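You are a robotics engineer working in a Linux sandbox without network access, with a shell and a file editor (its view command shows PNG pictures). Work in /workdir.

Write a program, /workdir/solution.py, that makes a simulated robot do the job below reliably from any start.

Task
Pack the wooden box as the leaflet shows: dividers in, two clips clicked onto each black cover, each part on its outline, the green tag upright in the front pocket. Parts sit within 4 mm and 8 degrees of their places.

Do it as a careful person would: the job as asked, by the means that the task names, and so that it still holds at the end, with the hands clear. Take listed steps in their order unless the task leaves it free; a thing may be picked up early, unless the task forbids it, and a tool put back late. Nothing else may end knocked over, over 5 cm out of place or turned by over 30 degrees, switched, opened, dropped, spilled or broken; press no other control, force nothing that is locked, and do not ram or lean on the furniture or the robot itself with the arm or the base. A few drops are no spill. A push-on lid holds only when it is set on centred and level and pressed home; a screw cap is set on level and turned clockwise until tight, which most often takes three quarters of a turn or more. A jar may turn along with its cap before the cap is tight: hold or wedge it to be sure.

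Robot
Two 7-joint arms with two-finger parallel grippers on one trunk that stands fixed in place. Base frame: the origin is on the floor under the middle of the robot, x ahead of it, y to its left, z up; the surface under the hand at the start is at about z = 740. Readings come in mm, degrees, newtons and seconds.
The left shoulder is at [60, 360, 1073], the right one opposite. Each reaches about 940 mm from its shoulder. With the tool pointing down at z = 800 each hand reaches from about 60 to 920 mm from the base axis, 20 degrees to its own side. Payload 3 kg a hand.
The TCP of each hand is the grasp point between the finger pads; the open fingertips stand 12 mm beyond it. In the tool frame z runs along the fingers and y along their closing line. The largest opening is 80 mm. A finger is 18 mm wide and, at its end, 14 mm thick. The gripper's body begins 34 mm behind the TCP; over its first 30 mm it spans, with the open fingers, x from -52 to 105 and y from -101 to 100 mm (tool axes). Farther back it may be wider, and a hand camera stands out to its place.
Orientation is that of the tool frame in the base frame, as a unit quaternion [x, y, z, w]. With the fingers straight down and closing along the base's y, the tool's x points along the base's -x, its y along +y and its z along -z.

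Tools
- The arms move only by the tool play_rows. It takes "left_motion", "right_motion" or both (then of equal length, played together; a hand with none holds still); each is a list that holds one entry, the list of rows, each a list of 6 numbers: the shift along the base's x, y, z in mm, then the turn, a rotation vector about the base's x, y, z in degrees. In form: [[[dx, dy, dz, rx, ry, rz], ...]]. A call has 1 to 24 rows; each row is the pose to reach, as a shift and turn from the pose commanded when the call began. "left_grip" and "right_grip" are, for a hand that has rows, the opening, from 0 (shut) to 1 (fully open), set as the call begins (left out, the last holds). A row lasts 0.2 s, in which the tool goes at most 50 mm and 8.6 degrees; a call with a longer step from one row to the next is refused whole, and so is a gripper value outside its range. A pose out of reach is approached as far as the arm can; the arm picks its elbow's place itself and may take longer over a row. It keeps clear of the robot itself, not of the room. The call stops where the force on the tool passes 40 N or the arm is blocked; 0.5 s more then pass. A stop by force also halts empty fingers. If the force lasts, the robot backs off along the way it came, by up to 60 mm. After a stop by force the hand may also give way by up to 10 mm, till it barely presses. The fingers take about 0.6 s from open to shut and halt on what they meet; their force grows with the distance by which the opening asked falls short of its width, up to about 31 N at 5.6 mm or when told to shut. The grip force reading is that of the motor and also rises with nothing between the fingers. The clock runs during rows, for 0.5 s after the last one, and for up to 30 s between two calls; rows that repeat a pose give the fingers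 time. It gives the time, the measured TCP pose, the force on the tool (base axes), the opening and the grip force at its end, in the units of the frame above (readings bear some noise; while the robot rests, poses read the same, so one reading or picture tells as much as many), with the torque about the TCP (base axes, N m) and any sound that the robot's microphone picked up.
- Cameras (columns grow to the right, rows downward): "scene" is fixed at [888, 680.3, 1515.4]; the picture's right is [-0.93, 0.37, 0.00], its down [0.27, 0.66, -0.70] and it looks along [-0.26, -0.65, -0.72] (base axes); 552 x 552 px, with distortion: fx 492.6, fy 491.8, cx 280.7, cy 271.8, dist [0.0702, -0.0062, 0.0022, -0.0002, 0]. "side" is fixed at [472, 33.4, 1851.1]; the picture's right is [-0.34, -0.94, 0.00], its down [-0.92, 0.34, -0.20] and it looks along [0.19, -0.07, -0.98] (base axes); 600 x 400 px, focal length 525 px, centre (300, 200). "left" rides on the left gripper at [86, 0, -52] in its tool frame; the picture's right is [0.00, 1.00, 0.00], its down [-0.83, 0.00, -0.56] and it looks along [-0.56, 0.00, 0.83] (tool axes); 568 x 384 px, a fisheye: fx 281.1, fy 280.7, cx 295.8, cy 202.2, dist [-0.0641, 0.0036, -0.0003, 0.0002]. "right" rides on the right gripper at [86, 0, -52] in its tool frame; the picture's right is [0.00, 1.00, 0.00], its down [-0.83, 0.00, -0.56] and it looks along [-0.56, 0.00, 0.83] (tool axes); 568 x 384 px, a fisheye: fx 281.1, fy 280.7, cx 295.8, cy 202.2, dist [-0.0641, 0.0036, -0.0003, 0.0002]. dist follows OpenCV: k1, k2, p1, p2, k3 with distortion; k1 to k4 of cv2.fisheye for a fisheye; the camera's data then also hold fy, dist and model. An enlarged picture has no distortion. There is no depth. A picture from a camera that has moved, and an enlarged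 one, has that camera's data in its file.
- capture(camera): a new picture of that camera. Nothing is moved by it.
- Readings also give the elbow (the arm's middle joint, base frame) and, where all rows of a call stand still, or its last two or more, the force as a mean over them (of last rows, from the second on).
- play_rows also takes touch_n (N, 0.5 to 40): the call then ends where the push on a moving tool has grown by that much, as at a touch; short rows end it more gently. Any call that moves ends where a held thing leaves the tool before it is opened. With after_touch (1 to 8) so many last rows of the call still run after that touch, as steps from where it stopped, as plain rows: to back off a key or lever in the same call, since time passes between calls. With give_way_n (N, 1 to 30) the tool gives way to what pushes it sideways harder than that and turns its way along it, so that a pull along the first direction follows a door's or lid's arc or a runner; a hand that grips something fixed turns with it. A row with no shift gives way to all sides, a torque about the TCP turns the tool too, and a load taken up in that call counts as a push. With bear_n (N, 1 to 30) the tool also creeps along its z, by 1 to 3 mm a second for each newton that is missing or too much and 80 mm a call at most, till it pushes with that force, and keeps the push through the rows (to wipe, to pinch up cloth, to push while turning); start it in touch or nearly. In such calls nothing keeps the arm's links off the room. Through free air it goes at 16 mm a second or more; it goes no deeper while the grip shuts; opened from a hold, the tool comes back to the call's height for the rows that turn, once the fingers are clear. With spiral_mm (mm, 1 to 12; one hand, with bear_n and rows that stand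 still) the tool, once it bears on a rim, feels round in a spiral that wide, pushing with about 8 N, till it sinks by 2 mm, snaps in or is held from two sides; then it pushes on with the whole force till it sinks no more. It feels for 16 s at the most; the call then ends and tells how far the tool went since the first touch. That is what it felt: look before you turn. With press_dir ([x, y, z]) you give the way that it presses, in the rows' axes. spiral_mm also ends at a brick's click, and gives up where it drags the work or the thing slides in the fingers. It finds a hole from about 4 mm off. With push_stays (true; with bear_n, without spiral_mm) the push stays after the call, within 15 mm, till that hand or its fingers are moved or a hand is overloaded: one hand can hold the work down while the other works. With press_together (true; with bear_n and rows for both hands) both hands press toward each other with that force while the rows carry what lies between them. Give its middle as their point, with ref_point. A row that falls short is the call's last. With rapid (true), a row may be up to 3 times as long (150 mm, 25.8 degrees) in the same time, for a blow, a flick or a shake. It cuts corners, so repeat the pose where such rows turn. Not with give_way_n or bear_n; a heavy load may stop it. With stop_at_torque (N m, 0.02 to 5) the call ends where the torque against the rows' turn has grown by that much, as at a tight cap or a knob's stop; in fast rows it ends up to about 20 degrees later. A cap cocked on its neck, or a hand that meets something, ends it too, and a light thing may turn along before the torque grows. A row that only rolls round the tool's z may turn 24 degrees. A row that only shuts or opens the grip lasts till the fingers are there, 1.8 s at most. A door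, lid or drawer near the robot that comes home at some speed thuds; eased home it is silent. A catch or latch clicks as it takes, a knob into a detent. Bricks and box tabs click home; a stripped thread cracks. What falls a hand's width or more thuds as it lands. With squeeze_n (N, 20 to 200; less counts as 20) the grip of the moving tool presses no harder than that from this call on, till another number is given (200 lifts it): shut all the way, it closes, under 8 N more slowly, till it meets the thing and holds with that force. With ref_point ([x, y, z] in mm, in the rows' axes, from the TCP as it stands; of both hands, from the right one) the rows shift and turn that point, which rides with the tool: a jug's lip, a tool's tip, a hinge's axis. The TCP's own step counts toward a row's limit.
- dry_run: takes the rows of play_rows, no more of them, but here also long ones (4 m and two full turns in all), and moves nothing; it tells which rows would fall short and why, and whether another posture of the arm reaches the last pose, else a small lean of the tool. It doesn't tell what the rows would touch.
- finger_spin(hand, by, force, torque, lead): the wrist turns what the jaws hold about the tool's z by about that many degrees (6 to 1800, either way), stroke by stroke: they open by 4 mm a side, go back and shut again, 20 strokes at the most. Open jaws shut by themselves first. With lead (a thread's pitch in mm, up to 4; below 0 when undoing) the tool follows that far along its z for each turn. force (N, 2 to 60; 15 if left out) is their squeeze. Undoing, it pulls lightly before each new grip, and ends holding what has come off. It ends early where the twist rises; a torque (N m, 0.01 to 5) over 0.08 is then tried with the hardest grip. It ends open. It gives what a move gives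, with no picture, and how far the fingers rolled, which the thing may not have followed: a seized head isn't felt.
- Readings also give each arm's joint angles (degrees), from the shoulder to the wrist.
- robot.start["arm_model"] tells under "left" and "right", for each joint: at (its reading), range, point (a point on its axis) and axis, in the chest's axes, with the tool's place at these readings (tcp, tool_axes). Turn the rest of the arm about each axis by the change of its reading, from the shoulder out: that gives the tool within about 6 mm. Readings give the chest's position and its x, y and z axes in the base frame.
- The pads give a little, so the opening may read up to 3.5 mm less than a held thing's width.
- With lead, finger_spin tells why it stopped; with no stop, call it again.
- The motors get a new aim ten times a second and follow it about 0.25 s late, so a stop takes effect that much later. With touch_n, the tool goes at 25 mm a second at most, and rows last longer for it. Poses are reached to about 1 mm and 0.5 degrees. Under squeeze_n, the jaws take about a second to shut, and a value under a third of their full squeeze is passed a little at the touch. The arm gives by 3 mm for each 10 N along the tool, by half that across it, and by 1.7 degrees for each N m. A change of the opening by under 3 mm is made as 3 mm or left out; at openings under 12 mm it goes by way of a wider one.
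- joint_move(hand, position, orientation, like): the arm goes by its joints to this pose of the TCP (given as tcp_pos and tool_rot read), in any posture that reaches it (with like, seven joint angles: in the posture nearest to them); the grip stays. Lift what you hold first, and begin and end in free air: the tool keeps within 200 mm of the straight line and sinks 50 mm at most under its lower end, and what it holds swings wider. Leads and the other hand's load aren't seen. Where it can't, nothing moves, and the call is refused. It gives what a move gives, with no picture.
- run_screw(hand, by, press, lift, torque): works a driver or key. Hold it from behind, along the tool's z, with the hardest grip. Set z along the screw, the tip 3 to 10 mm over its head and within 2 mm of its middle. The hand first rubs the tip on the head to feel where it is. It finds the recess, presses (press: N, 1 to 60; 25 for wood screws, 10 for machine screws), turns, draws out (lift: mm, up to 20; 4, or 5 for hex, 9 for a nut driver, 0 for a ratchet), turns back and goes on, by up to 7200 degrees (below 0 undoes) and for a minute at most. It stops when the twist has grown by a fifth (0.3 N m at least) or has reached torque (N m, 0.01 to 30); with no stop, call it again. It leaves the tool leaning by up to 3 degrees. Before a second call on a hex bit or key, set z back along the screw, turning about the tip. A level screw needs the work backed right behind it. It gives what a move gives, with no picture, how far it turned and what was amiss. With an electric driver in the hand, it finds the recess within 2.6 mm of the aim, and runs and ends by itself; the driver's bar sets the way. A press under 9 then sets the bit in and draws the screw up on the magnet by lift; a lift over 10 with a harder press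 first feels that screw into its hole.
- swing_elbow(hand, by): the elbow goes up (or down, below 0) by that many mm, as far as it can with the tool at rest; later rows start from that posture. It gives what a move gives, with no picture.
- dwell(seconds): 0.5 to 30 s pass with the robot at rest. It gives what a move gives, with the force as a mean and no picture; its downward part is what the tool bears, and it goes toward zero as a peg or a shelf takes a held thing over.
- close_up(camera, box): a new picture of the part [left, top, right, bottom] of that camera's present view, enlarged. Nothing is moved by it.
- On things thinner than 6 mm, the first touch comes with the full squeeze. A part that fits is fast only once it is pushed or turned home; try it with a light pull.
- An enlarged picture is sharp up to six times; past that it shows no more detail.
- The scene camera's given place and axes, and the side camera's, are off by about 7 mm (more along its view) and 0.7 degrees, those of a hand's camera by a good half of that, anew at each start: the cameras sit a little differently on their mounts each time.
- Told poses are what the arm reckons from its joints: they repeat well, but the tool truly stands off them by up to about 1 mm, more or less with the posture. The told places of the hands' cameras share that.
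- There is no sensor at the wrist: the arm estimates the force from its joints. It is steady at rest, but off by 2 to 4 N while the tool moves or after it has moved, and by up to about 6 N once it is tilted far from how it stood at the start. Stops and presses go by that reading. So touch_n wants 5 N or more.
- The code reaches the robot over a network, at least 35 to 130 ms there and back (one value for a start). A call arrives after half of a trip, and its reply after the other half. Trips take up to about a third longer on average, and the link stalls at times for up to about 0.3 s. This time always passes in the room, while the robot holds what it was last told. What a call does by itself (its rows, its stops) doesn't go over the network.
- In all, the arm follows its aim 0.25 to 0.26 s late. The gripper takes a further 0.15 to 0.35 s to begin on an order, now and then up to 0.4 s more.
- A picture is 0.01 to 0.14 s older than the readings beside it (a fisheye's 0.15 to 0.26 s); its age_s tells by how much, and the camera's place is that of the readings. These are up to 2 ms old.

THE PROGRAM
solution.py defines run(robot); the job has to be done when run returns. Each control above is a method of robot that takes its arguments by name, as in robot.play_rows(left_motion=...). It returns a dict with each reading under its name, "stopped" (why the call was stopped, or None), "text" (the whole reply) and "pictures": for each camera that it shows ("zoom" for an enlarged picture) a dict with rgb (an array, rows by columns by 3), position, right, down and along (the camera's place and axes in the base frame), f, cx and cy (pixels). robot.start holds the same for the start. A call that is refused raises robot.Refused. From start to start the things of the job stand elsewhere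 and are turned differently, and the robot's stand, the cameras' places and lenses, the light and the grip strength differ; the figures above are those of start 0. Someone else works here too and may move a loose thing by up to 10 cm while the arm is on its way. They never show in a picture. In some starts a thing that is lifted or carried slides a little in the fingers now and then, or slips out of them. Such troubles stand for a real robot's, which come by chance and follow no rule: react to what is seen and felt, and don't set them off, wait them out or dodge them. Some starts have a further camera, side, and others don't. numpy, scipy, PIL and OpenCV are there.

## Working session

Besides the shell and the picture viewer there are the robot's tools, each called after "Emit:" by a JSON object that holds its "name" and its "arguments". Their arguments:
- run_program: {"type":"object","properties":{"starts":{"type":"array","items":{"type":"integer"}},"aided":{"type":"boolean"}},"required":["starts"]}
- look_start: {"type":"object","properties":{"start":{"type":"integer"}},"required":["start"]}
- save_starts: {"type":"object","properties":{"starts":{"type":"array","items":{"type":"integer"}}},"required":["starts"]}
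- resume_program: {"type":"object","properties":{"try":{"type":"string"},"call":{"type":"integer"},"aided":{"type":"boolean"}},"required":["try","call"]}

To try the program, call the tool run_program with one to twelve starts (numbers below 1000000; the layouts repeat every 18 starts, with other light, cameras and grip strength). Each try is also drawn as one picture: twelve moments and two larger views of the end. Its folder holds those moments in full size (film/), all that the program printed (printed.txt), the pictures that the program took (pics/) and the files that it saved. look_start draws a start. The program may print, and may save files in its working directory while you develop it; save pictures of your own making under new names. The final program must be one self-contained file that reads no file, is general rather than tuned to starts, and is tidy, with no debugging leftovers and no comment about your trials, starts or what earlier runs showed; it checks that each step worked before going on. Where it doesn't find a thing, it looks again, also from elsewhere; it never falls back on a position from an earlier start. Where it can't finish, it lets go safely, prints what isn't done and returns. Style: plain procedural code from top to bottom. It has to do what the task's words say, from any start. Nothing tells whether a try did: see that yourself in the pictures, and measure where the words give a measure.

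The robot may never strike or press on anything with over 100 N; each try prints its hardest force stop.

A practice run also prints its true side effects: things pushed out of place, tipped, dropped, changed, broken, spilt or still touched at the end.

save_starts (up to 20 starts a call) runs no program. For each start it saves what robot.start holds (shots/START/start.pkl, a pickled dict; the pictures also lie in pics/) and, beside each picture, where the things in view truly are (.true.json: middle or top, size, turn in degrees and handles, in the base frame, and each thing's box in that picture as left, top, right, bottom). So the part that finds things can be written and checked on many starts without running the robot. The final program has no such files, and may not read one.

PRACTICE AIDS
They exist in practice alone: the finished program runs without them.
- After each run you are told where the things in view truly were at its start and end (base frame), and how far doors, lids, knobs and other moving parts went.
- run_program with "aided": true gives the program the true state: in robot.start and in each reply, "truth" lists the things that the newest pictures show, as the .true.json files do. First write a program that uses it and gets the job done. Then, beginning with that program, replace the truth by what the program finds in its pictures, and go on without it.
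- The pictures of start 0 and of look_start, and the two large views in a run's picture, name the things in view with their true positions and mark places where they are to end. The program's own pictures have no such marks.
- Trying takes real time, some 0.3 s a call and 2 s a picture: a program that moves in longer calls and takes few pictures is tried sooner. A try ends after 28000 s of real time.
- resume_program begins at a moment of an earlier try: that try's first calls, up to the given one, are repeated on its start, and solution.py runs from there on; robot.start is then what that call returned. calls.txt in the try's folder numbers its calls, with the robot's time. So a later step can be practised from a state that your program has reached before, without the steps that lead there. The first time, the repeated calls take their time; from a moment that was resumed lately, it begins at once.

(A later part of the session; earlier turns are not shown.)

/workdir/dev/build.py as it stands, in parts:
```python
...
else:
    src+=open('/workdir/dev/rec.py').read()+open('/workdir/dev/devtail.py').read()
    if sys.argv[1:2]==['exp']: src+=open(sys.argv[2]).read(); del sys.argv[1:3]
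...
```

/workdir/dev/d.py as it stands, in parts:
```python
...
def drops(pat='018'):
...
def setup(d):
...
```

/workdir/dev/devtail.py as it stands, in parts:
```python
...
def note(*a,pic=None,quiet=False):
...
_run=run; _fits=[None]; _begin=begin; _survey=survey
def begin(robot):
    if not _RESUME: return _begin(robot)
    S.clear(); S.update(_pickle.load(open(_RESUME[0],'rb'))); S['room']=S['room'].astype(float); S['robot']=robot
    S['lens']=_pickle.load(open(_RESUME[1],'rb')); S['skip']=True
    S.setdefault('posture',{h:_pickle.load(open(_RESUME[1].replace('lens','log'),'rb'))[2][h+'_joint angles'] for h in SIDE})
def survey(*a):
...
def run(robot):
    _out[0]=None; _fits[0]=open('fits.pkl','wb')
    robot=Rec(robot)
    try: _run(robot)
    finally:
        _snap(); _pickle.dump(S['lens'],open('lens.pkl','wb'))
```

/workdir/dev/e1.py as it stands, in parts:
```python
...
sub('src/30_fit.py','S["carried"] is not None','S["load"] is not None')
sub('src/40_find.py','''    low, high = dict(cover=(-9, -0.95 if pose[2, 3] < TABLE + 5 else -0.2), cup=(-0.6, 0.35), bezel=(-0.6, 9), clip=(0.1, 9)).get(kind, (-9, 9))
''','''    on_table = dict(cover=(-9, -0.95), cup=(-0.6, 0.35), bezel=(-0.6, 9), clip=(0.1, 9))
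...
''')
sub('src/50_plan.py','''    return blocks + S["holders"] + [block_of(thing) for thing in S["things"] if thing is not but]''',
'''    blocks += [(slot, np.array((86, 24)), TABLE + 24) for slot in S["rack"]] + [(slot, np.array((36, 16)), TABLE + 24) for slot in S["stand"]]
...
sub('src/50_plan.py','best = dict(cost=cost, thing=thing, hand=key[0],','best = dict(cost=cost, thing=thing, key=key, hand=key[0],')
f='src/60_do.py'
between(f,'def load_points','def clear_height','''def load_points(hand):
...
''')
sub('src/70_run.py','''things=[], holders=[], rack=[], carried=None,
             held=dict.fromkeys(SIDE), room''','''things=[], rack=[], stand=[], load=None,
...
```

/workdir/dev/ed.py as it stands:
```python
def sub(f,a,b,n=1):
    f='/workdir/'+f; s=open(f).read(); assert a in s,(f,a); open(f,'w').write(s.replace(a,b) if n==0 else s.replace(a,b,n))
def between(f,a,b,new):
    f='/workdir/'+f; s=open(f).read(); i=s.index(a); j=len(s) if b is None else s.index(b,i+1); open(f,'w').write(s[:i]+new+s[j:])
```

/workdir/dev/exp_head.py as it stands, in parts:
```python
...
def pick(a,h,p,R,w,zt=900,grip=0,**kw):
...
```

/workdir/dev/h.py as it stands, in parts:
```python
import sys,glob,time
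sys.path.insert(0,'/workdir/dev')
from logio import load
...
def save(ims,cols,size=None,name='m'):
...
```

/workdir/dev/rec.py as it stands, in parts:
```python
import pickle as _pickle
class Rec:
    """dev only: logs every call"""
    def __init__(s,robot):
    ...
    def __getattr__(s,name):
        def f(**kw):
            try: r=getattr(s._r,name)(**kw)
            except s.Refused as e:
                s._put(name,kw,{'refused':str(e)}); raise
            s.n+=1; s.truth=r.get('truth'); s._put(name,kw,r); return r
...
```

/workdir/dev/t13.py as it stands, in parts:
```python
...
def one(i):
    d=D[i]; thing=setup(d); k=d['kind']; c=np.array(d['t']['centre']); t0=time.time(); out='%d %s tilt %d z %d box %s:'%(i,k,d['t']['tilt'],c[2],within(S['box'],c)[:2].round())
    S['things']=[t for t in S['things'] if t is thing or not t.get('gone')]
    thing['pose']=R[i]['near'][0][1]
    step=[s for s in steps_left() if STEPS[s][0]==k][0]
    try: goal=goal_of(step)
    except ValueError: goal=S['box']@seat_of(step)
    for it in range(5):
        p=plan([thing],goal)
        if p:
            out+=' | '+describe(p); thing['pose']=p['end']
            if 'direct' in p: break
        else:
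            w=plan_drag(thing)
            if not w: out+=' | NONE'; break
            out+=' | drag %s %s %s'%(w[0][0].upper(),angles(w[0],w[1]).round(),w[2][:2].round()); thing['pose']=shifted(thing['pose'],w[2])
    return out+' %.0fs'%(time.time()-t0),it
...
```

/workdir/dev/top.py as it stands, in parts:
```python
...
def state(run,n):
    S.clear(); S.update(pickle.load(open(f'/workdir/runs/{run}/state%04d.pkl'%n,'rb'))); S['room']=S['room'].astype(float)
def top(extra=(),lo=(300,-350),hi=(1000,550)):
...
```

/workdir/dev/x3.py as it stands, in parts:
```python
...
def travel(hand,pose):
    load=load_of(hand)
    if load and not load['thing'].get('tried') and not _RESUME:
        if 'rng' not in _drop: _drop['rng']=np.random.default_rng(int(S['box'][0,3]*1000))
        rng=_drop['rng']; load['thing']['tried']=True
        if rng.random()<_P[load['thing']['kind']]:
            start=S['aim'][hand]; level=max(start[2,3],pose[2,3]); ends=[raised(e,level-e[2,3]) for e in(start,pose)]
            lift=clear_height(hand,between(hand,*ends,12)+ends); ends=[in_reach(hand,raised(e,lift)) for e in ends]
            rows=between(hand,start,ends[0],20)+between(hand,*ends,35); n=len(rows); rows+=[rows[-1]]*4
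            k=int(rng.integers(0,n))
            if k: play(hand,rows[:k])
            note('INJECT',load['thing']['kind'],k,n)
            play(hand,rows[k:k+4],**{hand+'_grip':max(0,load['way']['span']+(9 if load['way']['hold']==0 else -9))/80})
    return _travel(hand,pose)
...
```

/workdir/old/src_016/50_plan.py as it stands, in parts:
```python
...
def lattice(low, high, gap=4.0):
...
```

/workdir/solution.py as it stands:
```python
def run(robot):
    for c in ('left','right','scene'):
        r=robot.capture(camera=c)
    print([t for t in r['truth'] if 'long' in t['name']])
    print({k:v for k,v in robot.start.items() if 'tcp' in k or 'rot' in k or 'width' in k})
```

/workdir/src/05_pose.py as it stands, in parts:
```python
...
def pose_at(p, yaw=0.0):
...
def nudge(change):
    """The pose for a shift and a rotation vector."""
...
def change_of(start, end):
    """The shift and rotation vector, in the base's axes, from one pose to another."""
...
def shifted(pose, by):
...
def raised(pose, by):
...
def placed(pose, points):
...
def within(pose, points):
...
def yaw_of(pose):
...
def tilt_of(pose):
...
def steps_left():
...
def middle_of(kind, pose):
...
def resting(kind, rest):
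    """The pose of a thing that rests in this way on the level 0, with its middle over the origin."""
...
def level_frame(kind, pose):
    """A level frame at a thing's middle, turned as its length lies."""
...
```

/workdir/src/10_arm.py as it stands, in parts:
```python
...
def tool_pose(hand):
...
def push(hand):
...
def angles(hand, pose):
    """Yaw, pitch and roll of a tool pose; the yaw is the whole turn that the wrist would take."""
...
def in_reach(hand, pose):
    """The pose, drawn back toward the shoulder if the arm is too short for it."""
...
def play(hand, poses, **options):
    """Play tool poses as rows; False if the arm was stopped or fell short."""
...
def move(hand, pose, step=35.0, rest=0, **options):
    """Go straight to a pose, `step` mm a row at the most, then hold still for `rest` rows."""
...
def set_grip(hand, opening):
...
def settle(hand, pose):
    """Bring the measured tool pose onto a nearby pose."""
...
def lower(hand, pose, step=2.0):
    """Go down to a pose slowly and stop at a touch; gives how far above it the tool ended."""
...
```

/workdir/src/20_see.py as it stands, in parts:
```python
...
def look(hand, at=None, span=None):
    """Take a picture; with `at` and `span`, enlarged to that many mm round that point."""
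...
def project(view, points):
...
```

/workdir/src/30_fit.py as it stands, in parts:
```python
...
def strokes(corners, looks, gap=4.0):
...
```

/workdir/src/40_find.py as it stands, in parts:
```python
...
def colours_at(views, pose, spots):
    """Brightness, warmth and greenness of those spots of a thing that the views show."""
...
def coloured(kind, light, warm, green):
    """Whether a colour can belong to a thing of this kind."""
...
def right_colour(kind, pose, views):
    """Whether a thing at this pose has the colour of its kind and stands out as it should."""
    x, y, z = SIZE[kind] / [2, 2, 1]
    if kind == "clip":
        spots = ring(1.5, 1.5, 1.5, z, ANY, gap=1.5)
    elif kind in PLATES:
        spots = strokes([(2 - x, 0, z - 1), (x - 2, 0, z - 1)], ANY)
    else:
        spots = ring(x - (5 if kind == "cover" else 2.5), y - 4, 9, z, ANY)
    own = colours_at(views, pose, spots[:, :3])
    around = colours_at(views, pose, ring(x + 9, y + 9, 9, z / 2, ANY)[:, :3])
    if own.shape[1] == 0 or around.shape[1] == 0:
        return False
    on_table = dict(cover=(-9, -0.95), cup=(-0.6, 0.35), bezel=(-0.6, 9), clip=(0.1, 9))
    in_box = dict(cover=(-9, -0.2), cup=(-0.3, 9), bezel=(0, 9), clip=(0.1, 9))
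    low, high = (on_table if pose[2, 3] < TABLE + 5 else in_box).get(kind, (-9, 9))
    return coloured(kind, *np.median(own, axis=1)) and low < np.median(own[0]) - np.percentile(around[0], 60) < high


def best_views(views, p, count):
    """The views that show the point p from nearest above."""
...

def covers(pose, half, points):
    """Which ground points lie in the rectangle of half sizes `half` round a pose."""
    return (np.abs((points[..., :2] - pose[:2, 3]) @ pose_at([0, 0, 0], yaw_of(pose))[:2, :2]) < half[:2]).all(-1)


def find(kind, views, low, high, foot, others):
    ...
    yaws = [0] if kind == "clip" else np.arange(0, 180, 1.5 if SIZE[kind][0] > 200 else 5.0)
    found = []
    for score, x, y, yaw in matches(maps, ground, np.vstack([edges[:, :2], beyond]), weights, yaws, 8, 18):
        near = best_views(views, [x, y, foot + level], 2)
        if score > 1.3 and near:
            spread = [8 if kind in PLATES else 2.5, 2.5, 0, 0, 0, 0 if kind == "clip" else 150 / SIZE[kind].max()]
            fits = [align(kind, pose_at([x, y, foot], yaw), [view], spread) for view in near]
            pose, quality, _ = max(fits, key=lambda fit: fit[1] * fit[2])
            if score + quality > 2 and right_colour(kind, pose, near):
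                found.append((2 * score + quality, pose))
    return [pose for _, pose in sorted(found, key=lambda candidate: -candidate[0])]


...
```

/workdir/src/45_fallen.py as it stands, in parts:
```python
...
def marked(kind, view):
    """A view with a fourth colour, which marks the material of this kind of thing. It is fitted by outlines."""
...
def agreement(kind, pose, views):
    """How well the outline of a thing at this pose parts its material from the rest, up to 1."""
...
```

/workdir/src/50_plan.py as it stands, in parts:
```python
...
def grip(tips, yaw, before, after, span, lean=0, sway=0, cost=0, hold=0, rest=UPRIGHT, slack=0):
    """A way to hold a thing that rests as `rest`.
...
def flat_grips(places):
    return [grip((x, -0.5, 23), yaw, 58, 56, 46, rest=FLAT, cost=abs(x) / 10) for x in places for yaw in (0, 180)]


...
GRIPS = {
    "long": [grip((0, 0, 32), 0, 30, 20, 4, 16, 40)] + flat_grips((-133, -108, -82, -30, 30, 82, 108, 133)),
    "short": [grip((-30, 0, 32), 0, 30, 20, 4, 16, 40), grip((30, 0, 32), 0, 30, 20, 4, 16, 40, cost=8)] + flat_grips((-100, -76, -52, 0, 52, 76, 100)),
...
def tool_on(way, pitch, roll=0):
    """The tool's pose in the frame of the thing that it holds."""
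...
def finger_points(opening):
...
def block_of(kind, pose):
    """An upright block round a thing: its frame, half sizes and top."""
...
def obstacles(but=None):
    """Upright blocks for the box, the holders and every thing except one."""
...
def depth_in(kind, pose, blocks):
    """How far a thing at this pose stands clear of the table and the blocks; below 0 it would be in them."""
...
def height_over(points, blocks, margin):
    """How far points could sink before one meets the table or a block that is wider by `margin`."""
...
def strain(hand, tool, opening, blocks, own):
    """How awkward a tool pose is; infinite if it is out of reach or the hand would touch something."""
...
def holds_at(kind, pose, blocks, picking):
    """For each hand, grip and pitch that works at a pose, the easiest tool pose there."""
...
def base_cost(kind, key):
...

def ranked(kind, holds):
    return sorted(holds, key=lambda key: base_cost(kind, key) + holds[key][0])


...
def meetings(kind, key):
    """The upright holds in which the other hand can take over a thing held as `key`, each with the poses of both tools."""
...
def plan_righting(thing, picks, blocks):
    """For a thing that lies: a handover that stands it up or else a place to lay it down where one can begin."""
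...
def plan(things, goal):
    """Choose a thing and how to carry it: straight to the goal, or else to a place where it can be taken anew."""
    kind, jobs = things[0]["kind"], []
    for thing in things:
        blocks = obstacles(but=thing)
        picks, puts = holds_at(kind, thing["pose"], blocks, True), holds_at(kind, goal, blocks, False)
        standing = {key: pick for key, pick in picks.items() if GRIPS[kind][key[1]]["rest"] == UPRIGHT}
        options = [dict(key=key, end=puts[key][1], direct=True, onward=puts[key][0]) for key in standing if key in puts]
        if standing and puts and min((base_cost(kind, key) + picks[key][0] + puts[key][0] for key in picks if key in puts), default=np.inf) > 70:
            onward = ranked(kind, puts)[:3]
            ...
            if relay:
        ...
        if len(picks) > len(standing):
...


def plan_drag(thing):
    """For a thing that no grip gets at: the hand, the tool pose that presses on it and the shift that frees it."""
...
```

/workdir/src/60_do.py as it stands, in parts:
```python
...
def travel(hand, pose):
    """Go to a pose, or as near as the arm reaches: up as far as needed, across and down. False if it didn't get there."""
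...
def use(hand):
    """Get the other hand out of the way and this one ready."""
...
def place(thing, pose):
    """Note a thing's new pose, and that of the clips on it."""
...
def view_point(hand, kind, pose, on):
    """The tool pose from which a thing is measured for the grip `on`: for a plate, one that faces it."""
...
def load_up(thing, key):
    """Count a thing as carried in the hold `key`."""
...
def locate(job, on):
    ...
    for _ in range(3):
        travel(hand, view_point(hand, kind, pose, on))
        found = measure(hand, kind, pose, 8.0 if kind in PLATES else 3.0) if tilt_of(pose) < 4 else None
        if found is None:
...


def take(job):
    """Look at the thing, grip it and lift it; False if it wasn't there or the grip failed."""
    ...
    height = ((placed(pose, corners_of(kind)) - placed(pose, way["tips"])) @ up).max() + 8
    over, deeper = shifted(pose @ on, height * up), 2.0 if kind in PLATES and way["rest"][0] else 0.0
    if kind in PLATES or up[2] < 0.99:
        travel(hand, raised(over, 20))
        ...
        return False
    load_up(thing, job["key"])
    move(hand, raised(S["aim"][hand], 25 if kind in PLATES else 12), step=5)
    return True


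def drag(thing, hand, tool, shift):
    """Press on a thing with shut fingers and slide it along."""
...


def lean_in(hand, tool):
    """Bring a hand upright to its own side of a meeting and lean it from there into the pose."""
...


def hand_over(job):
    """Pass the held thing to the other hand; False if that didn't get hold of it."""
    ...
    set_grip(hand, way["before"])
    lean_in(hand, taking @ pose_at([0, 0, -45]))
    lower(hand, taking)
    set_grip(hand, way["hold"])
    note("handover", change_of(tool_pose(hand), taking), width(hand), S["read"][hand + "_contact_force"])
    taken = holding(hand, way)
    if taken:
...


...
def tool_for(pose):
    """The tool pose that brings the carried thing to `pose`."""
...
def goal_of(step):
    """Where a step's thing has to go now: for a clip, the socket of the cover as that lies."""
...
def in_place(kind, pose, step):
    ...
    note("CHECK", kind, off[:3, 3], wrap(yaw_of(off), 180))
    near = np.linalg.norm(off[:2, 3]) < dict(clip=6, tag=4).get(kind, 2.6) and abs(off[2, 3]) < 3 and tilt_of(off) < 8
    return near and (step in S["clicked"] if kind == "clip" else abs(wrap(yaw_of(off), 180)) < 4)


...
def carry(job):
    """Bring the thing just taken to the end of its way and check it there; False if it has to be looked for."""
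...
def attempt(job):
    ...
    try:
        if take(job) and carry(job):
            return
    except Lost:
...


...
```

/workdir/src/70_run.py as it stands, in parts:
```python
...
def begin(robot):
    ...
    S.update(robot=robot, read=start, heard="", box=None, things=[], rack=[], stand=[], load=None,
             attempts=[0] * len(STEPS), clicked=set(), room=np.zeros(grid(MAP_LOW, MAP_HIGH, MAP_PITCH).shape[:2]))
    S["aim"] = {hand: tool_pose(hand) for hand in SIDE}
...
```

```bash
cd /workdir && cat > /tmp/e.py <<'E'
import sys; sys.path.insert(0,'/workdir/dev')
from ed import *
P='src/50_plan.py'; D='src/60_do.py'
sub(P,'rest=FLAT, cost=abs(x) / 10) for x in places','rest=FLAT, cost=(x / 22) ** 2) for x in places')
sub(P,'''    "long": [grip((0, 0, 32), 0, 30, 20, 4, 16, 40)] + flat_grips((-133, -108, -82, -30, 30, 82, 108, 133)),''',
'''    "long": [grip((x, 0, 32), 0, 30, 20, 4, 16, 40, cost=abs(x)) for x in (0, -24, 24)] + flat_grips((-133, -108, -86, -63, 0, 63, 86, 108, 133)),''')
# penalties
sub(P,'''def ranked(kind, holds):''','''def tried_before(thing, way):
    """What it costs that a way has been tried more than once on a thing that lies here."""
    middle = middle_of(thing["kind"], thing["pose"])
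    return 50 * max(0, sum(way == other and np.linalg.norm(middle - p) < 20 for other, p in S["tried"]) - 1)


def ranked(kind, holds):''')
sub(P,'''        standing = {key: pick''','''        picks = {key: (pick[0] + tried_before(thing, key[:2]), *pick[1:]) for key, pick in picks.items()}
        standing = {key: pick''')
between(P,'def plan_drag',None,'''def presses_on(thing, blocks):
    """The best tool poses in which shut fingers press on a thing, each with its cost and hand."""
    own = frame, half, top = block_of(thing["kind"], thing["pose"])
    reach, presses = np.maximum(half - 12, 5), []
    yaws = np.r_[np.arange(0, 360, 15), yaw_of(S["box"]) - yaw_of(frame) + np.arange(0, 360, 90)]
    for x, y in lattice((*-reach, 0), (*reach, 0), reach.max() / 3)[:, :2]:
        options = []
        for hand, yaw, pitch in itertools.product(SIDE, yaws, (0, -15, 15, -30)):
            tool = frame @ tool_on(grip((x, y, top - frame[2, 3]), yaw, 0, 0, 0), pitch)
            options.append((strain(hand, tool, 0, blocks, own) + abs(pitch) / 2 + 8 * np.hypot(*(x, y) / half), hand, tool))
        presses += sorted(options, key=lambda press: press[0])[:8]
    return sorted((press for press in presses if np.isfinite(press[0])), key=lambda press: press[0])


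def slides(kind, pose, yaw, blocks):
    """The motions, ever longer, that slide a thing in one direction; a divider veers and turns where it grazes something."""
    room, step = min(depth_in(kind, raised(pose, 2), blocks), 0) - 1.5, max(6, SIZE[kind].max() / 20)
    veers = list(itertools.product((0, -2, 2, -4, 4, -7, 7), (0, -1, 1, -2.5, 2.5))) if kind in DIVIDERS else [(0, 0)]
    motion = np.eye(4)
    for _ in range(24):
        ahead, options = pose_at(middle_of(kind, motion @ pose), yaw), []
        for aside, turn in veers:
            onward = ahead @ pose_at([step, aside, 0], turn) @ np.linalg.inv(ahead) @ motion
            depth = depth_in(kind, raised(onward @ pose, 2), blocks)
            if depth >= room:
                options.append((min(depth, 0.5) - abs(aside) / 8 - abs(turn) / 4, onward))
                if depth >= 0.5 and not aside and not turn:
                    break
        if not options:
            return
        motion = max(options, key=lambda option: option[0])[1]
        yield motion


def plan_drag(thing):
    """For a thing that no grip gets at: the hand, the tool pose that presses on it, the direction and the motions that free it."""
    kind, pose, blocks = thing["kind"], thing["pose"], obstacles(but=thing)
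    if holds_at(kind, pose, blocks, True):
        return None
    own, presses, drags = block_of(kind, pose), presses_on(thing, blocks), []
    for k, yaw in enumerate(np.r_[yaw_of(S["box"]) + np.arange(0, 360, 22.5), yaw_of(own[0]) + np.arange(0, 360, 90)]):
        left, motions = presses, []
        for motion in slides(kind, pose, yaw, blocks):
            motions = motions + [motion]
            left = [press for press in left if np.isfinite(strain(press[1], motion @ press[2], 0, blocks, own))]
            if not left:
                break
            costs = [base_cost(kind, key) + 3 * hold[0] for key, hold in holds_at(kind, motion @ pose, blocks, True).items()]
            if costs:
                drags.append((min(costs) + left[0][0] + 2 * len(motions) + tried_before(thing, k), *left[0][1:], k, motions))
                if min(costs) < 25:
                    break
    return min(drags, key=lambda drag: drag[0])[1:] if drags else None
''')
between(D,'def drag(','def lean_in','''def drag(thing, hand, tool, way, motions):
    """Press on a thing with shut fingers and slide it along."""
    kind, pose = thing["kind"], thing["pose"]
    note("== drag", kind, hand, angles(hand, tool), tool[:3, 3], change_of(tool, motions[-1] @ tool)[[0, 1, 5]])
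    S["tried"].append((way, middle_of(kind, pose)))
    use(hand)
    set_grip(hand, 0)
    if not travel(hand, raised(tool, 25)):
        return
    settle(hand, raised(tool, 15))
    depth = placed(tool, finger_points(0))[:, 2].min() - TABLE
    felt = lower(hand, raised(tool, -depth), 1.5) - depth
    note("felt", felt, depth, push(hand))
    if 1 - depth < felt < 4.5:
        stages = [S["aim"][hand]] + [motion @ S["aim"][hand] for motion in motions]
        play(hand, [row for a, b in zip(stages, stages[1:]) for row in between(hand, a, b, 5)], bear_n=6)
        place(thing, motions[-1] @ pose)
    move(hand, in_reach(hand, raised(tool_pose(hand), 50)), step=8)


''')
sub(D,'''        travel(hand, view_point(hand, kind, pose, on))
''','''        if not travel(hand, view_point(hand, kind, pose, on)):
            return None
''')
sub(D,'''    over, deeper = shifted(pose @ on, height * up), 2.0 if kind in PLATES and way["rest"][0] else 0.0
''','''    over, deeper = shifted(pose @ on, height * up), 0.0
    if way["rest"] == FLAT:
        deeper = np.clip(height_over(placed(pose @ on, finger_points(way["before"])), obstacles(but=thing), 0) + 0.5, 2, 6)
''')
sub(D,'''    load_up(thing, job["key"])
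    move(hand, raised(S["aim"][hand], 25''','''    load_up(thing, job["key"])
    if deeper:
        S["load"]["pose"] = np.linalg.inv(tool_pose(hand)) @ pose
    move(hand, raised(S["aim"][hand], 25''')
sub(D,'''def hand_over(job):''','''def swung(hand):
    """The pose in the giving tool of a divider, which may have swung in its fingers, as the other hand's camera sees it."""
    load = S["load"]
    kind, giver, views = load["thing"]["kind"], tool_pose(load["hand"]), [marked(load["thing"]["kind"], look(hand))]
    poses = [pose_at([0, 0, 8]) @ nudge([0, 0, 0, 0, swing, 0]) @ pose_at([0, 0, -8]) @ load["pose"] for swing in np.arange(-30, 30.1, 0.5)]
    scores = [agreement(kind, giver @ pose, views) for pose in poses]
    note("swing", np.argmax(scores) / 2 - 30, max(scores), scores[60], pic=(views[0], kind, giver @ poses[np.argmax(scores)]))
    return poses[np.argmax(scores)] if max(scores) > 0.3 else load["pose"]


def hand_over(job):''')
sub(D,'''    lean_in(hand, taking @ pose_at([0, 0, -45]))
''','''    lean_in(hand, taking @ pose_at([0, 0, -45]))
    if job["thing"]["kind"] in DIVIDERS:
        S["load"]["pose"] = swung(hand)
        move(giver, tool_for(giving @ np.linalg.inv(tool_on(job["way"], 0))), step=5, rest=1)
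''')
sub(D,'''    try:
        if take(job) and carry(job):''','''    S["tried"].append((job["key"][:2], middle_of(thing["kind"], thing["pose"])))
    try:
        if take(job) and carry(job):''')
sub(D,'dict(clip=6, tag=4).get(kind, 2.6)','dict(clip=6, tag=4).get(kind, 3)')
sub('src/70_run.py','attempts=[0] * len(STEPS), clicked','tried=[], attempts=[0] * len(STEPS), clicked')
sub('src/40_find.py','''    on_table = dict(cover=(-9, -0.95)''','''    ends = [colours_at(views, pose, end[:, :3]) for end in (spots[spots[:, 0] < 28 - x], spots[spots[:, 0] > x - 28]) if kind in DIVIDERS]
    if not all(coloured(kind, *np.median(end, axis=1)) for end in ends if end.size):
        return False
    on_table = dict(cover=(-9, -0.95)''')
# dev: call cap and defaults
sub('dev/rec.py','''        def f(**kw):
''','''        def f(**kw):
            if s.n>=_CAP: raise RuntimeError('call cap')
''')
sub('dev/rec.py','import pickle as _pickle\n','import pickle as _pickle\n_CAP=1200\n')
sub('dev/devtail.py',"S['skip']=True\n","S['skip']=True; S.setdefault('tried',[])\n")
sub('dev/devtail.py',"    try: _run(robot)\n","    try: _run(robot)\n    except RuntimeError as e: print(e)\n")
sub('dev/top.py',"S['room']=S['room'].astype(float)","S['room']=S['room'].astype(float); S.setdefault('tried',[])")
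E
python /tmp/e.py; grep -n "def note" dev/h.py; cat dev/d.py; grep -n "def measure" -A8 src/60_do.py | grep good
```

```text
from h import *
def drops(pat='018'):
    D=[]
    for f in sorted(glob.glob(f'/workdir/runs/{pat}*/drops.pkl'),key=lambda f:int(f.split('start')[1].split('/')[0])):
        for d in pickle.load(open(f,'rb')):
            d['run']=f.split('/')[-2]; D.append(d)
    return D
def setup(d):
    S.clear(); S.update(pickle.loads(pickle.dumps(d['S']))); S['room']=d['room'].astype(float)
    for v in d['far']+d['near']: v['colour']=v['rgb'].astype(np.float32)
    return S['things'][d['index']]
247-    good = shown > 0.3 and (quality > 0.75 or (quality > (0.45 if kind in PLATES else 0.33) and right_colour(kind, found, [view])))
248-    note("measure", kind, change_of(pose, found)[[0, 1, 5]], quality, shown, good, pic=(view, kind, found))
249-    return found if good else None
```

```bash
cd /workdir && python - <<'E'
import sys; sys.path.insert(0,'/workdir/dev')
from ed import *
sub('src/60_do.py','good = shown > 0.3 and (quality > 0.75 or (','good = shown > 0.3 and (quality > (0.9 if kind == "long" else 0.75) or (')
E
tail -12 dev/h.py | head -5; cat > dev/t16.py <<'E'
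import sys; sys.path.insert(0,'/workdir/dev')
from top import *
import os,logio,pickle as pk
from multiprocessing import Pool
def head(run,n):
    out=[]
    with open(f'/workdir/runs/{run}/log.pkl','rb') as f:
        for _ in range(n):
            a,kw,r=pk.load(f)
            for v in r.get('pictures',{}).values(): v['rgb']=cv2.imdecode(v['rgb'],cv2.IMREAD_COLOR)
            out.append((a,kw,r))
    return out
def one(run):
    h.load=lambda r:head(r,62); L,V=h.views(run); n=int(sorted(glob.glob(f'/workdir/runs/{run}/state*'))[0][-8:-4]); state(run,n)
    sw=[v for v in V if v['call']<29]; near=[v for v in V if v['call']>n][:1]; o=run
    for t in S['things']:
        if t['kind'] in DIVIDERS:
            b=best_views(sw,t['pose'][:3,3]+[0,0,46],2); o+=' | %s %d'%(t['kind'],right_colour(t['kind'],t['pose'],b))
            if t['kind']=='long': o+='%d'%right_colour('long',t['pose'],near)
            else: o+=' neg '+''.join('%d'%right_colour('long',t['pose']@pose_at([d,0,0]),b) for d in(-33,-15,0,15,33))
    return o
if __name__=='__main__':
    R=[os.path.basename(d) for d in sorted(glob.glob('/workdir/runs/022*')+glob.glob('/workdir/runs/016*')+glob.glob('/workdir/runs/019*'))]
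    with Pool(2) as P:
        for o in P.imap(one,R): print(o)
E
python dev/t16.py 2>&1 | tail -32
```

```text
def fits_t(run,kinds=None):
    """fits with the true pose of the nearest thing of that kind"""
    F=fits(run,kinds); L=load(run)
    for d in F:
        T=[t for t in (L[d['n']][2].get('truth') or []) if NAMES.get(t['name'])==d['kind']]
016_start126 | long 11 | short 1 neg 10000 | short 1 neg 10000
016_start127 | long 11 | short 1 neg 10000 | short 1 neg 10000
016_start128 | long 11 | short 1 neg 10000 | short 1 neg 10000
016_start129 | long 11 | short 1 neg 10000 | short 1 neg 10000
016_start130 | long 11 | short 1 neg 10000 | short 1 neg 10000
016_start131 | long 11 | short 1 neg 10000 | short 1 neg 10000
016_start132 | long 11 | short 1 neg 10000 | short 1 neg 10000
016_start133 | long 11 | short 1 neg 10000 | short 1 neg 10000
016_start134 | long 11 | short 1 neg 10000 | short 1 neg 10000
016_start135 | long 11 | short 1 neg 10000 | short 1 neg 10000
016_start136 | long 11 | short 1 neg 10000 | short 1 neg 10000
016_start137 | long 11 | short 1 neg 10000 | short 1 neg 10000
019_start138 | long 11 | short 1 neg 10000 | short 1 neg 10000
019_start139 | long 11 | short 1 neg 10000 | short 1 neg 10000
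019_start140 | long 11 | short 1 neg 10000 | short 1 neg 10000
019_start141 | long 11 | short 1 neg 10000 | short 1 neg 10000
019_start142 | long 11 | short 1 neg 10000 | short 1 neg 10000
019_start143 | long 11 | short 1 neg 10000 | short 1 neg 10000
022_start144 | long 11 | short 1 neg 10000 | short 1 neg 10000
022_start145 | long 11 | short 1 neg 10000 | short 0 neg 10000
022_start146 | long 11 | short 1 neg 10000 | short 1 neg 11000
022_start147 | long 11 | short 1 neg 00000 | short 1 neg 10000
022_start148 | long 11 | short 1 neg 10000 | short 1 neg 10000
022_start149 | long 11 | short 1 neg 10000 | short 1 neg 10000
022_start150 | long 11 | short 1 neg 10000 | short 1 neg 10000
022_start151 | long 11 | short 1 neg 10000 | short 1 neg 10000
022_start152 | long 11 | short 1 neg 10000 | short 1 neg 10000
022_start153 | long 11 | short 1 neg 10000 | short 1 neg 10000
022_start154 | long 11 | short 1 neg 10000 | short 1 neg 10000
022_start155 | long 11 | short 1 neg 10000 | short 1 neg 10000
```

```bash
cd /workdir && python - <<'E'
import sys; sys.path.insert(0,'/workdir/dev')
from ed import *
between('src/40_find.py','    ends = [colours_at','    on_table','''    ends = [colours_at(views, pose, lattice((side * (x - 30), 0, height), (side * (x - 4), 0, height + 6), 3))
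            for side in (-1, 1) for height in (8, z - 7) if kind == "long"]
    if not all(coloured(kind, *np.median(end, axis=1)) for end in ends if end.size):
        return False
''')
E
python dev/t16.py 2>&1 | cut -d'|' -f2- | sort | uniq -c
```

```text
      1  long 11 | short 1 neg 00000 | short 1 neg 00000
      1  long 11 | short 1 neg 00000 | short 1 neg 10000
      2  long 11 | short 1 neg 10000 | short 1 neg 10000
      3  long 11 | short 1 neg 11000 | short 1 neg 10000
     23  long 11 | short 1 neg 11000 | short 1 neg 11000
```

```bash
cd /workdir && cat > /tmp/a.py <<'E'
import sys; sys.path.insert(0,'/workdir/dev')
from t16 import *
run='022_start150'; h.load=lambda r:head(r,62); L,V=h.views(run); state(run,46)
sw=[v for v in V if v['call']<29]
t=[t for t in S['things'] if t['kind']=='short'][0]; b=best_views(sw,t['pose'][:3,3]+[0,0,46],2); print(t['pose'][:3,3],yaw_of(t['pose']),[eye(v) for v in b])
pose=t['pose']@pose_at([-33,0,0]); ims=[v['rgb'].copy() for v in b]
for side in(-1,1):
    for hh in(8,39):
        sp=lattice((side*115,0,hh),(side*141,0,hh+6),3)
        for v,im in zip(b,ims):
            e=colours_at([v],pose,sp); print(side,hh,e.shape,np.median(e,axis=1) if e.size else '')
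            for u in project(v,placed(pose,sp)): cv2.circle(im,tuple(np.rint(u).astype(int).tolist()),1,(255,0,0))
save(ims,2,560)
E
python /tmp/a.py
```

```text
[744.63 325.91 746.  ] 0.14262849611227427 [array([ 656.66,  288.68, 1048.3 ]), array([ 656.65,  458.53, 1048.17])]
-1 8 (3, 0) 
-1 8 (3, 0) 
-1 39 (3, 0) 
-1 39 (3, 0) 
1 8 (3, 30) [-0.97  0.6  -0.29]
1 8 (3, 30) [-1.73  0.68 -0.32]
1 39 (3, 30) [-0.4   0.54 -0.27]
1 39 (3, 30) [-0.65  0.6  -0.29]
```

View /workdir/dev/m.png

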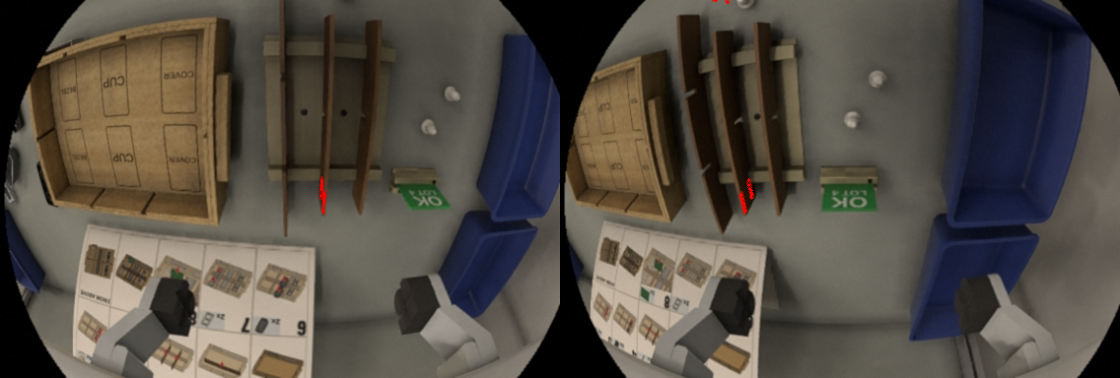

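```bash
cd /workdir && python - <<'E'
import sys; sys.path.insert(0,'/workdir/dev')
from ed import *
F='src/40_find.py'
between(F,'    ends = [colours_at','    on_table','')
sub(F,'''def covers(pose''','''def whole_length(kind, pose, views):
    """Whether both ends of a long divider are there, which tells it from a short one."""
    x, z = SIZE[kind][0] / 2, SIZE[kind][2]
    for side in (-1, 1) if kind == "long" else ():
        spots = strokes([(side * (x - 28), 0, z - 2), (side * (x - 3), 0, z - 2)], ANY)[:, :3]
        near = best_views(views, placed(pose, spots[len(spots) // 2]), 2)
        if near and not coloured(kind, *np.median(colours_at(near, pose, spots), axis=1)):
            return False
    return True


def covers(pose''')
sub(F,'right_colour(kind, pose, near):','right_colour(kind, pose, near) and whole_length(kind, pose, views):')
sub('src/60_do.py','''    good = shown > 0.3 and (quality > (0.9 if kind == "long" else 0.75) or (quality > (0.45 if kind in PLATES else 0.33) and right_colour(kind, found, [view])))
''','''    good = quality > 0.75 or (quality > (0.45 if kind in PLATES else 0.33) and right_colour(kind, found, [view]))
    good = good and shown > 0.3 and whole_length(kind, found, [view])
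''')
s=open('/workdir/dev/t16.py').read().replace("right_colour(t['kind'],t['pose'],b)","whole_length(t['kind'],t['pose'],sw)").replace("right_colour('long',t['pose'],near)","whole_length('long',t['pose'],near)").replace("right_colour('long',t['pose']@pose_at([d,0,0]),b)","whole_length('long',t['pose']@pose_at([d,0,0]),sw)")
open('/workdir/dev/t16.py','w').write(s)
E
python dev/t16.py 2>&1 | cut -d'|' -f2- | sort | uniq -c
cat > /tmp/a.py <<'E'
import sys; sys.path.insert(0,'/workdir/dev')
from top import *
ims=[]
for run,n in(('022_start152',210),('022_start150',74),('022_start146',74),('022_start150',198)):
    state(run,n); t=[t for t in S['things'] if t['kind'] in DIVIDERS and t['step'] is None and tilt_of(t['pose'])>20][0]; t0=time.time()
    w=plan_drag(t)
    if w: print(w[0],angles(w[0],w[1]),w[1][:3,3],len(w[3]),change_of(w[1],w[3][-1]@w[1])[[0,1,5]],time.time()-t0)
    else: print(None,time.time()-t0)
    ims.append(top([(t['kind'],m@t['pose']) for m in w[3][::-3]] if w else [],lo=(350,-150),hi=(1000,450)))
save(ims,2,500)
E
python /tmp/a.py
```

```text
     30  long 11 | short 1 neg 00000 | short 1 neg 00000
left [-98.16  -0.     0.  ] [704.8   83.07 756.  ] 14 [-159.86   32.08   -8.  ] 14.82757568359375
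left [-100.39   -0.      0.  ] [748.51 261.39 795.71] 8 [-126.19   15.42    2.5 ] 46.37184476852417
left [-97.4  -0.    0. ] [697.13 224.34 776.17] 7 [-97.69  31.99   1.  ] 20.779876232147217
None 47.881736755371094
```

View /workdir/dev/m.png

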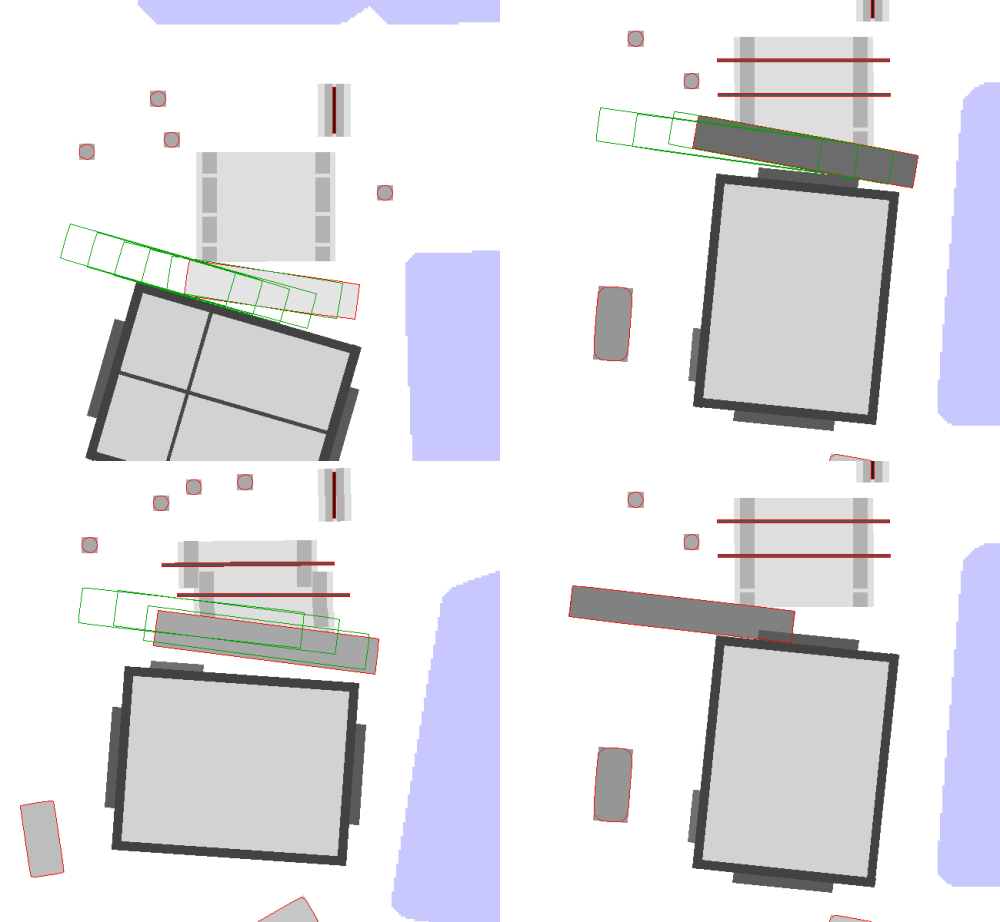

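```bash
cd /workdir && python - <<'E'
import sys; sys.path.insert(0,'/workdir/dev')
from ed import *
P='src/50_plan.py'
between(P,'def plan_drag',None,'''def ease_after(kind, pose, blocks):
    """What the best grip costs on a thing that has been slid to this pose; a divider drops flat once nothing holds it up."""
    frame, perched = level_frame(kind, pose), 0
    if kind in DIVIDERS and pose[2, 3] + middle_of(kind, pose)[2] > 2 * TABLE + 8:
        flat = pose_at([*frame[:2, 3], TABLE], yaw_of(frame)) @ resting(kind, FLAT)
        pose, perched = (flat, 0) if depth_in(kind, raised(flat, 2), blocks) > 1 else (pose, 25)
    return min((base_cost(kind, key) + 3 * hold[0] + perched for key, hold in holds_at(kind, pose, blocks, True).items()), default=np.inf)


def plan_drag(thing):
    """For a thing that no grip gets at: the hand, the tool pose that presses on it, the direction and the motions that free it."""
    kind, pose, blocks = thing["kind"], thing["pose"], obstacles(but=thing)
    if holds_at(kind, pose, blocks, True):
        return None
    own, presses, best, drag = block_of(kind, pose), presses_on(thing, blocks), np.inf, None
    for k, yaw in enumerate(np.r_[yaw_of(own[0]) + np.arange(0, 360, 90), yaw_of(S["box"]) + np.arange(0, 360, 22.5)]):
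        left, motions = list(presses), []
        for motion in slides(kind, pose, yaw, blocks):
            motions = motions + [motion]
            while left and not all(np.isfinite(strain(left[0][1], moved @ left[0][2], 0, blocks, own)) for moved in motions[::-1]):
                del left[0]
            cost = left[0][0] + 2 * len(motions) + tried_before(thing, k) if left else np.inf
            if cost >= best:
                break
            cost += ease_after(kind, motion @ pose, blocks)
            if cost < best:
                best, drag = cost, (*left[0][1:], k, motions)
    return drag
''')
sub(P,'if kind in DIVIDERS and pose[2, 3] + middle_of(kind, pose)[2] > 2 * TABLE + 8:','if kind in DIVIDERS and frame[2, 3] > TABLE + 4:')
sub('dev/t13.py',"w[2][:2].round()); thing['pose']=shifted(thing['pose'],w[2])","change_of(w[1],w[3][-1]@w[1])[[0,1,5]].round()); thing['pose']=w[3][-1]@thing['pose']")
sub('dev/d.py',"S['room']=d['room'].astype(float)","S['room']=d['room'].astype(float); S['tried']=[]")
E
python /tmp/a.py; python dev/t13.py "range(82)" 2>&1 | cut -c1-190 | tail -42
```

```text
left [-98.16  -0.     0.  ] [704.8   83.07 756.  ] 17 [-194.65   39.36   -7.  ] 11.951639175415039
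left [-100.39   -0.      0.  ] [748.51 261.39 795.71] 16 [-245.11    4.05   10.  ] 28.55492329597473
left [-97.4  -0.    0. ] [697.13 224.34 776.17] 17 [-244.44   31.76   -0.  ] 13.447754383087158
left [-6.6 -0.   0. ] [587.01 258.63 788.95] 6 [-85.98  16.99   2.5 ] 15.806272745132446
0 cover tilt 0 z 747 box [ 139. -193.]: | L g0 p0 r9 direct c27 0s
1 clip tilt 105 z 758 box [-126.  -17.]: | drag L [-143.  -15.    0.] [-36.   2.   0.] | L g44 p0 r0 aside(525,180) c186 | R g1 p0 r0 over>L g0 (520,150) c71 | L g0 p0 r0 direct c11 17s
3 clip tilt 105 z 748 box [-406.  -59.]: | L g1 p0 r0 over>R g0 (520,230) c62 | L g0 p0 r0 direct c11 3s
10 cover tilt 28 z 781 box [  1. -47.]: | NONE 0s
11 clip tilt 65 z 762 box [-67. -96.]: | drag L [-95.  15.  -0.] [20. 37.  0.] | R g152 p0 r0 aside(480,-149) c186 | R g1 p0 r0 over>L g0 (480,-137) c62 | R g0 p0 r0 direct c11 18s
13 clip tilt 105 z 748 box [-208.   21.]: | R g1 p0 r0 over>L g0 (400,142) c72 | L g0 p0 r0 direct c12 3s
17 bezel tilt 0 z 748 box [ 237. -383.]: | R g0 p-8 r-5 direct c39 0s
18 tag tilt 90 z 753 box [-69. 409.]: | L g4 p0 r0 aside(547,318) c154 | L g2 p0 r0 over>R g0 (621,229) c63 | L g0 p0 r0 direct c7 1s
20 clip tilt 105 z 754 box [ -32. -245.]: | L g1 p0 r0 over>R g0 (520,251) c74 | L g0 p0 r0 direct c12 2s
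22 clip tilt 105 z 748 box [  31. -309.]: | L g1 p0 r0 over>R g0 (520,251) c65 | L g0 p0 r0 direct c12 2s
23 clip tilt 105 z 748 box [ 171. -187.]: | L g25 p0 r0 aside(520,262) c142 | L g1 p0 r0 over>R g0 (520,251) c61 | L g0 p0 r0 direct c12 4s
25 cup tilt 0 z 755 box [-30. 480.]: | R g0 p0 r-13 direct c44 0s
29 clip tilt 105 z 748 box [-180.  239.]: | L g2 p0 r0 aside(525,356) c121 | L g1 p0 r0 over>R g0 (400,226) c61 | R g0 p0 r0 direct c14 5s
34 cup tilt 84 z 759 box [ -34. -168.]: | R g8 p0 r0 over>L g2 (600,-93) c65 | R g0 p0 r0 direct c20 1s
39 clip tilt 0 z 762 box [-122.  -92.]: | drag L [-96.  -0.   0.] [48.  0. -0.] | L g0 p0 r0 direct c31 25s
41 clip tilt 0 z 762 box [-126.   17.]: | drag L [-6. -0.  0.] [ 37. -20.  -0.] | L g0 p0 r0 direct c16 35s
46 bezel tilt 0 z 748 box [415.  56.]: | R g0 p-16 r0 aside(680,-152) c66 | R g0 p0 r0 direct c9 1s
47 tag tilt 90 z 748 box [-335.   -1.]: | L g3 p0 r0 aside(472,247) c147 | R g2 p0 r0 over>L g0 (621,330) c75 | L g0 p0 r0 direct c5 1s
48 long tilt 90 z 762 box [-246.  -23.]: | L g7 p0 r0 aside(543,135) c149 | R g10 p0 r0 over>L g1 (694,230) c70 | L g0 p0 r0 direct c8 1s
51 clip tilt 105 z 748 box [-177. -132.]: | L g19 p0 r0 aside(531,175) c150 | R g1 p0 r0 over>L g0 (520,175) c63 | L g0 p0 r0 direct c6 5s
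53 cup tilt 84 z 769 box [ 29. -39.]: | L g5 p0 r0 over>R g3 (520,15) c64 | R g0 p0 r0 direct c9 1s
55 tag tilt 90 z 748 box [-334.  -38.]: | L g3 p0 r0 aside(552,175) c147 | R g2 p0 r0 over>L g0 (621,229) c63 | L g0 p0 r0 direct c6 0s
62 short tilt 90 z 742 box [-178.   41.]: | drag L [-87.  -0.   0.] [-191.   -8.    4.] | R g11 p0 r0 over>L g1 (694,230) c70 | L g0 p0 r0 direct c5 18s
64 clip tilt 0 z 762 box [-60. -88.]: | drag L [-87.  -0.   0.] [33. 15.  0.] | L g0 p0 r0 direct c11 49s
65 clip tilt 105 z 754 box [-267.  106.]: | L g85 p0 r0 aside(530,240) c150 | R g1 p0 r0 over>L g0 (520,246) c67 | L g0 p0 r0 direct c6 5s
67 bezel tilt 0 z 748 box [236. -66.]: | R g0 p0 r9 direct c24 0s
71 clip tilt 177 z 771 box [-97. -28.]: | L g3 p0 r0 over>R g0 (480,-46) c65 | L g0 p0 r0 direct c11 3s
79 clip tilt 105 z 748 box [-210.   33.]: | L g70 p0 r0 aside(531,325) c148 | L g1 p0 r0 over>R g0 (480,245) c71 | L g0 p0 r0 direct c6 4s
81 tag tilt 91 z 813 box [-54. -33.]: | R g2 p0 r0 over>L g0 (620,329) c64 | L g0 p0 r0 direct c5 0s
53 direct
```

```bash
cd /workdir && cat > /tmp/a.py <<'E'
import sys; sys.path.insert(0,'/workdir/dev')
from d import *
D=drops(); R=pickle.load(open('/tmp/res_near.pkl','rb')); d=D[10]; thing=setup(d); k='cover'
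S['things']=[t for t in S['things'] if t is thing or not t.get('gone')]; thing['pose']=R[10]['near'][0][1]
print(d['t'],tilt_of(thing['pose']),[(t['kind'],t['step'],within(S['box'],t['pose'][:3,3]).round()) for t in S['things'] if np.linalg.norm((t['pose']-S['box'])[:2,3])<200])
step=[s for s in steps_left() if STEPS[s][0]==k][0]; goal=goal_of(step); b=obstacles(but=thing)
print({k:(round(v[0]),v[2]) for k,v in holds_at(k,thing['pose'],b,True).items()}); print({k:round(v[0]) for k,v in holds_at(k,goal,b,False).items()})
E
python /tmp/a.py
```

```text
{'name': 'black trim cover', 'centre': [594.0, -20.0, 781.0], 'size': [42.0, 96.0, 15.0], 'yaw': -90.0, 'tilt': 28, 'foot_top_z': [750.0, 812.0]} 58.51425718903771 [('long', 0, array([0., 0., 0.])), ('short', 2, array([48.,  0.,  0.])), ('short', 1, array([-48.,   0.,   0.])), ('cover', None, array([ -2., -52.,  40.])), ('cover', 3, array([-96., -55.,   0.]))]
{('left', 2, 0): (63, 0), ('left', 3, 0): (61, 0), ('left', 4, 0): (44, 0), ('left', 5, 0): (42, 0), ('right', 2, 0): (61, 0), ('right', 3, 0): (65, 0), ('right', 4, 0): (41, 0), ('right', 5, 0): (45, 0)}
{('left', 0, 0): 6, ('left', 0, -8): 11, ('left', 0, 8): 12, ('right', 0, 0): 7, ('right', 0, -8): 12, ('right', 0, 8): 12}
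```

```bash
cd /workdir && cat >> /tmp/a.py <<'E'
for kind in('cover','bezel'):
  for kk in range(2,8): print(kind,kk,GRIPS[kind][kk]['tips'],[m[0] for m in meetings(kind,('left',kk,0))])
picks=holds_at(k,thing['pose'],b,True); print(ranked(k,picks)); print(plan_righting(thing,picks,b))
E
python /tmp/a.py | tail -14
```

```text
cover 2 [ -8. -34.   7.] []
cover 3 [ -8. -34.   7.] []
cover 4 [-8.  0.  7.] []
cover 5 [-8.  0.  7.] []
cover 6 [-8. 34.  7.] []
cover 7 [-8. 34.  7.] []
bezel 2 [ -8.  -34.    8.5] []
bezel 3 [ -8.  -34.    8.5] []
bezel 4 [-8.   0.   8.5] []
bezel 5 [-8.   0.   8.5] [('right', 0, 16)]
bezel 6 [-8.  34.   8.5] []
bezel 7 [-8.  34.   8.5] []
[('right', 4, 0), ('left', 5, 0), ('left', 4, 0), ('right', 5, 0), ('right', 2, 0), ('left', 3, 0), ('left', 2, 0), ('right', 3, 0)]
[]
```

```bash
cd /workdir && sed -e 's/^_P=.*/_P=dict(long=1,short=1); _CAP=800/' -e "s/int(S\['box'\]\[0,3\]\*1000)/int(S['box'][0,3]*1000)+5/" dev/x3.py > dev/x5.py && cat >> dev/x5.py <<'E'
_pack2=pack
def pack(step):
    if step>2: raise RuntimeError('dividers done')
    return _pack2(step)
E
python dev/build.py exp dev/x5.py
```

```text
2159 lines
```

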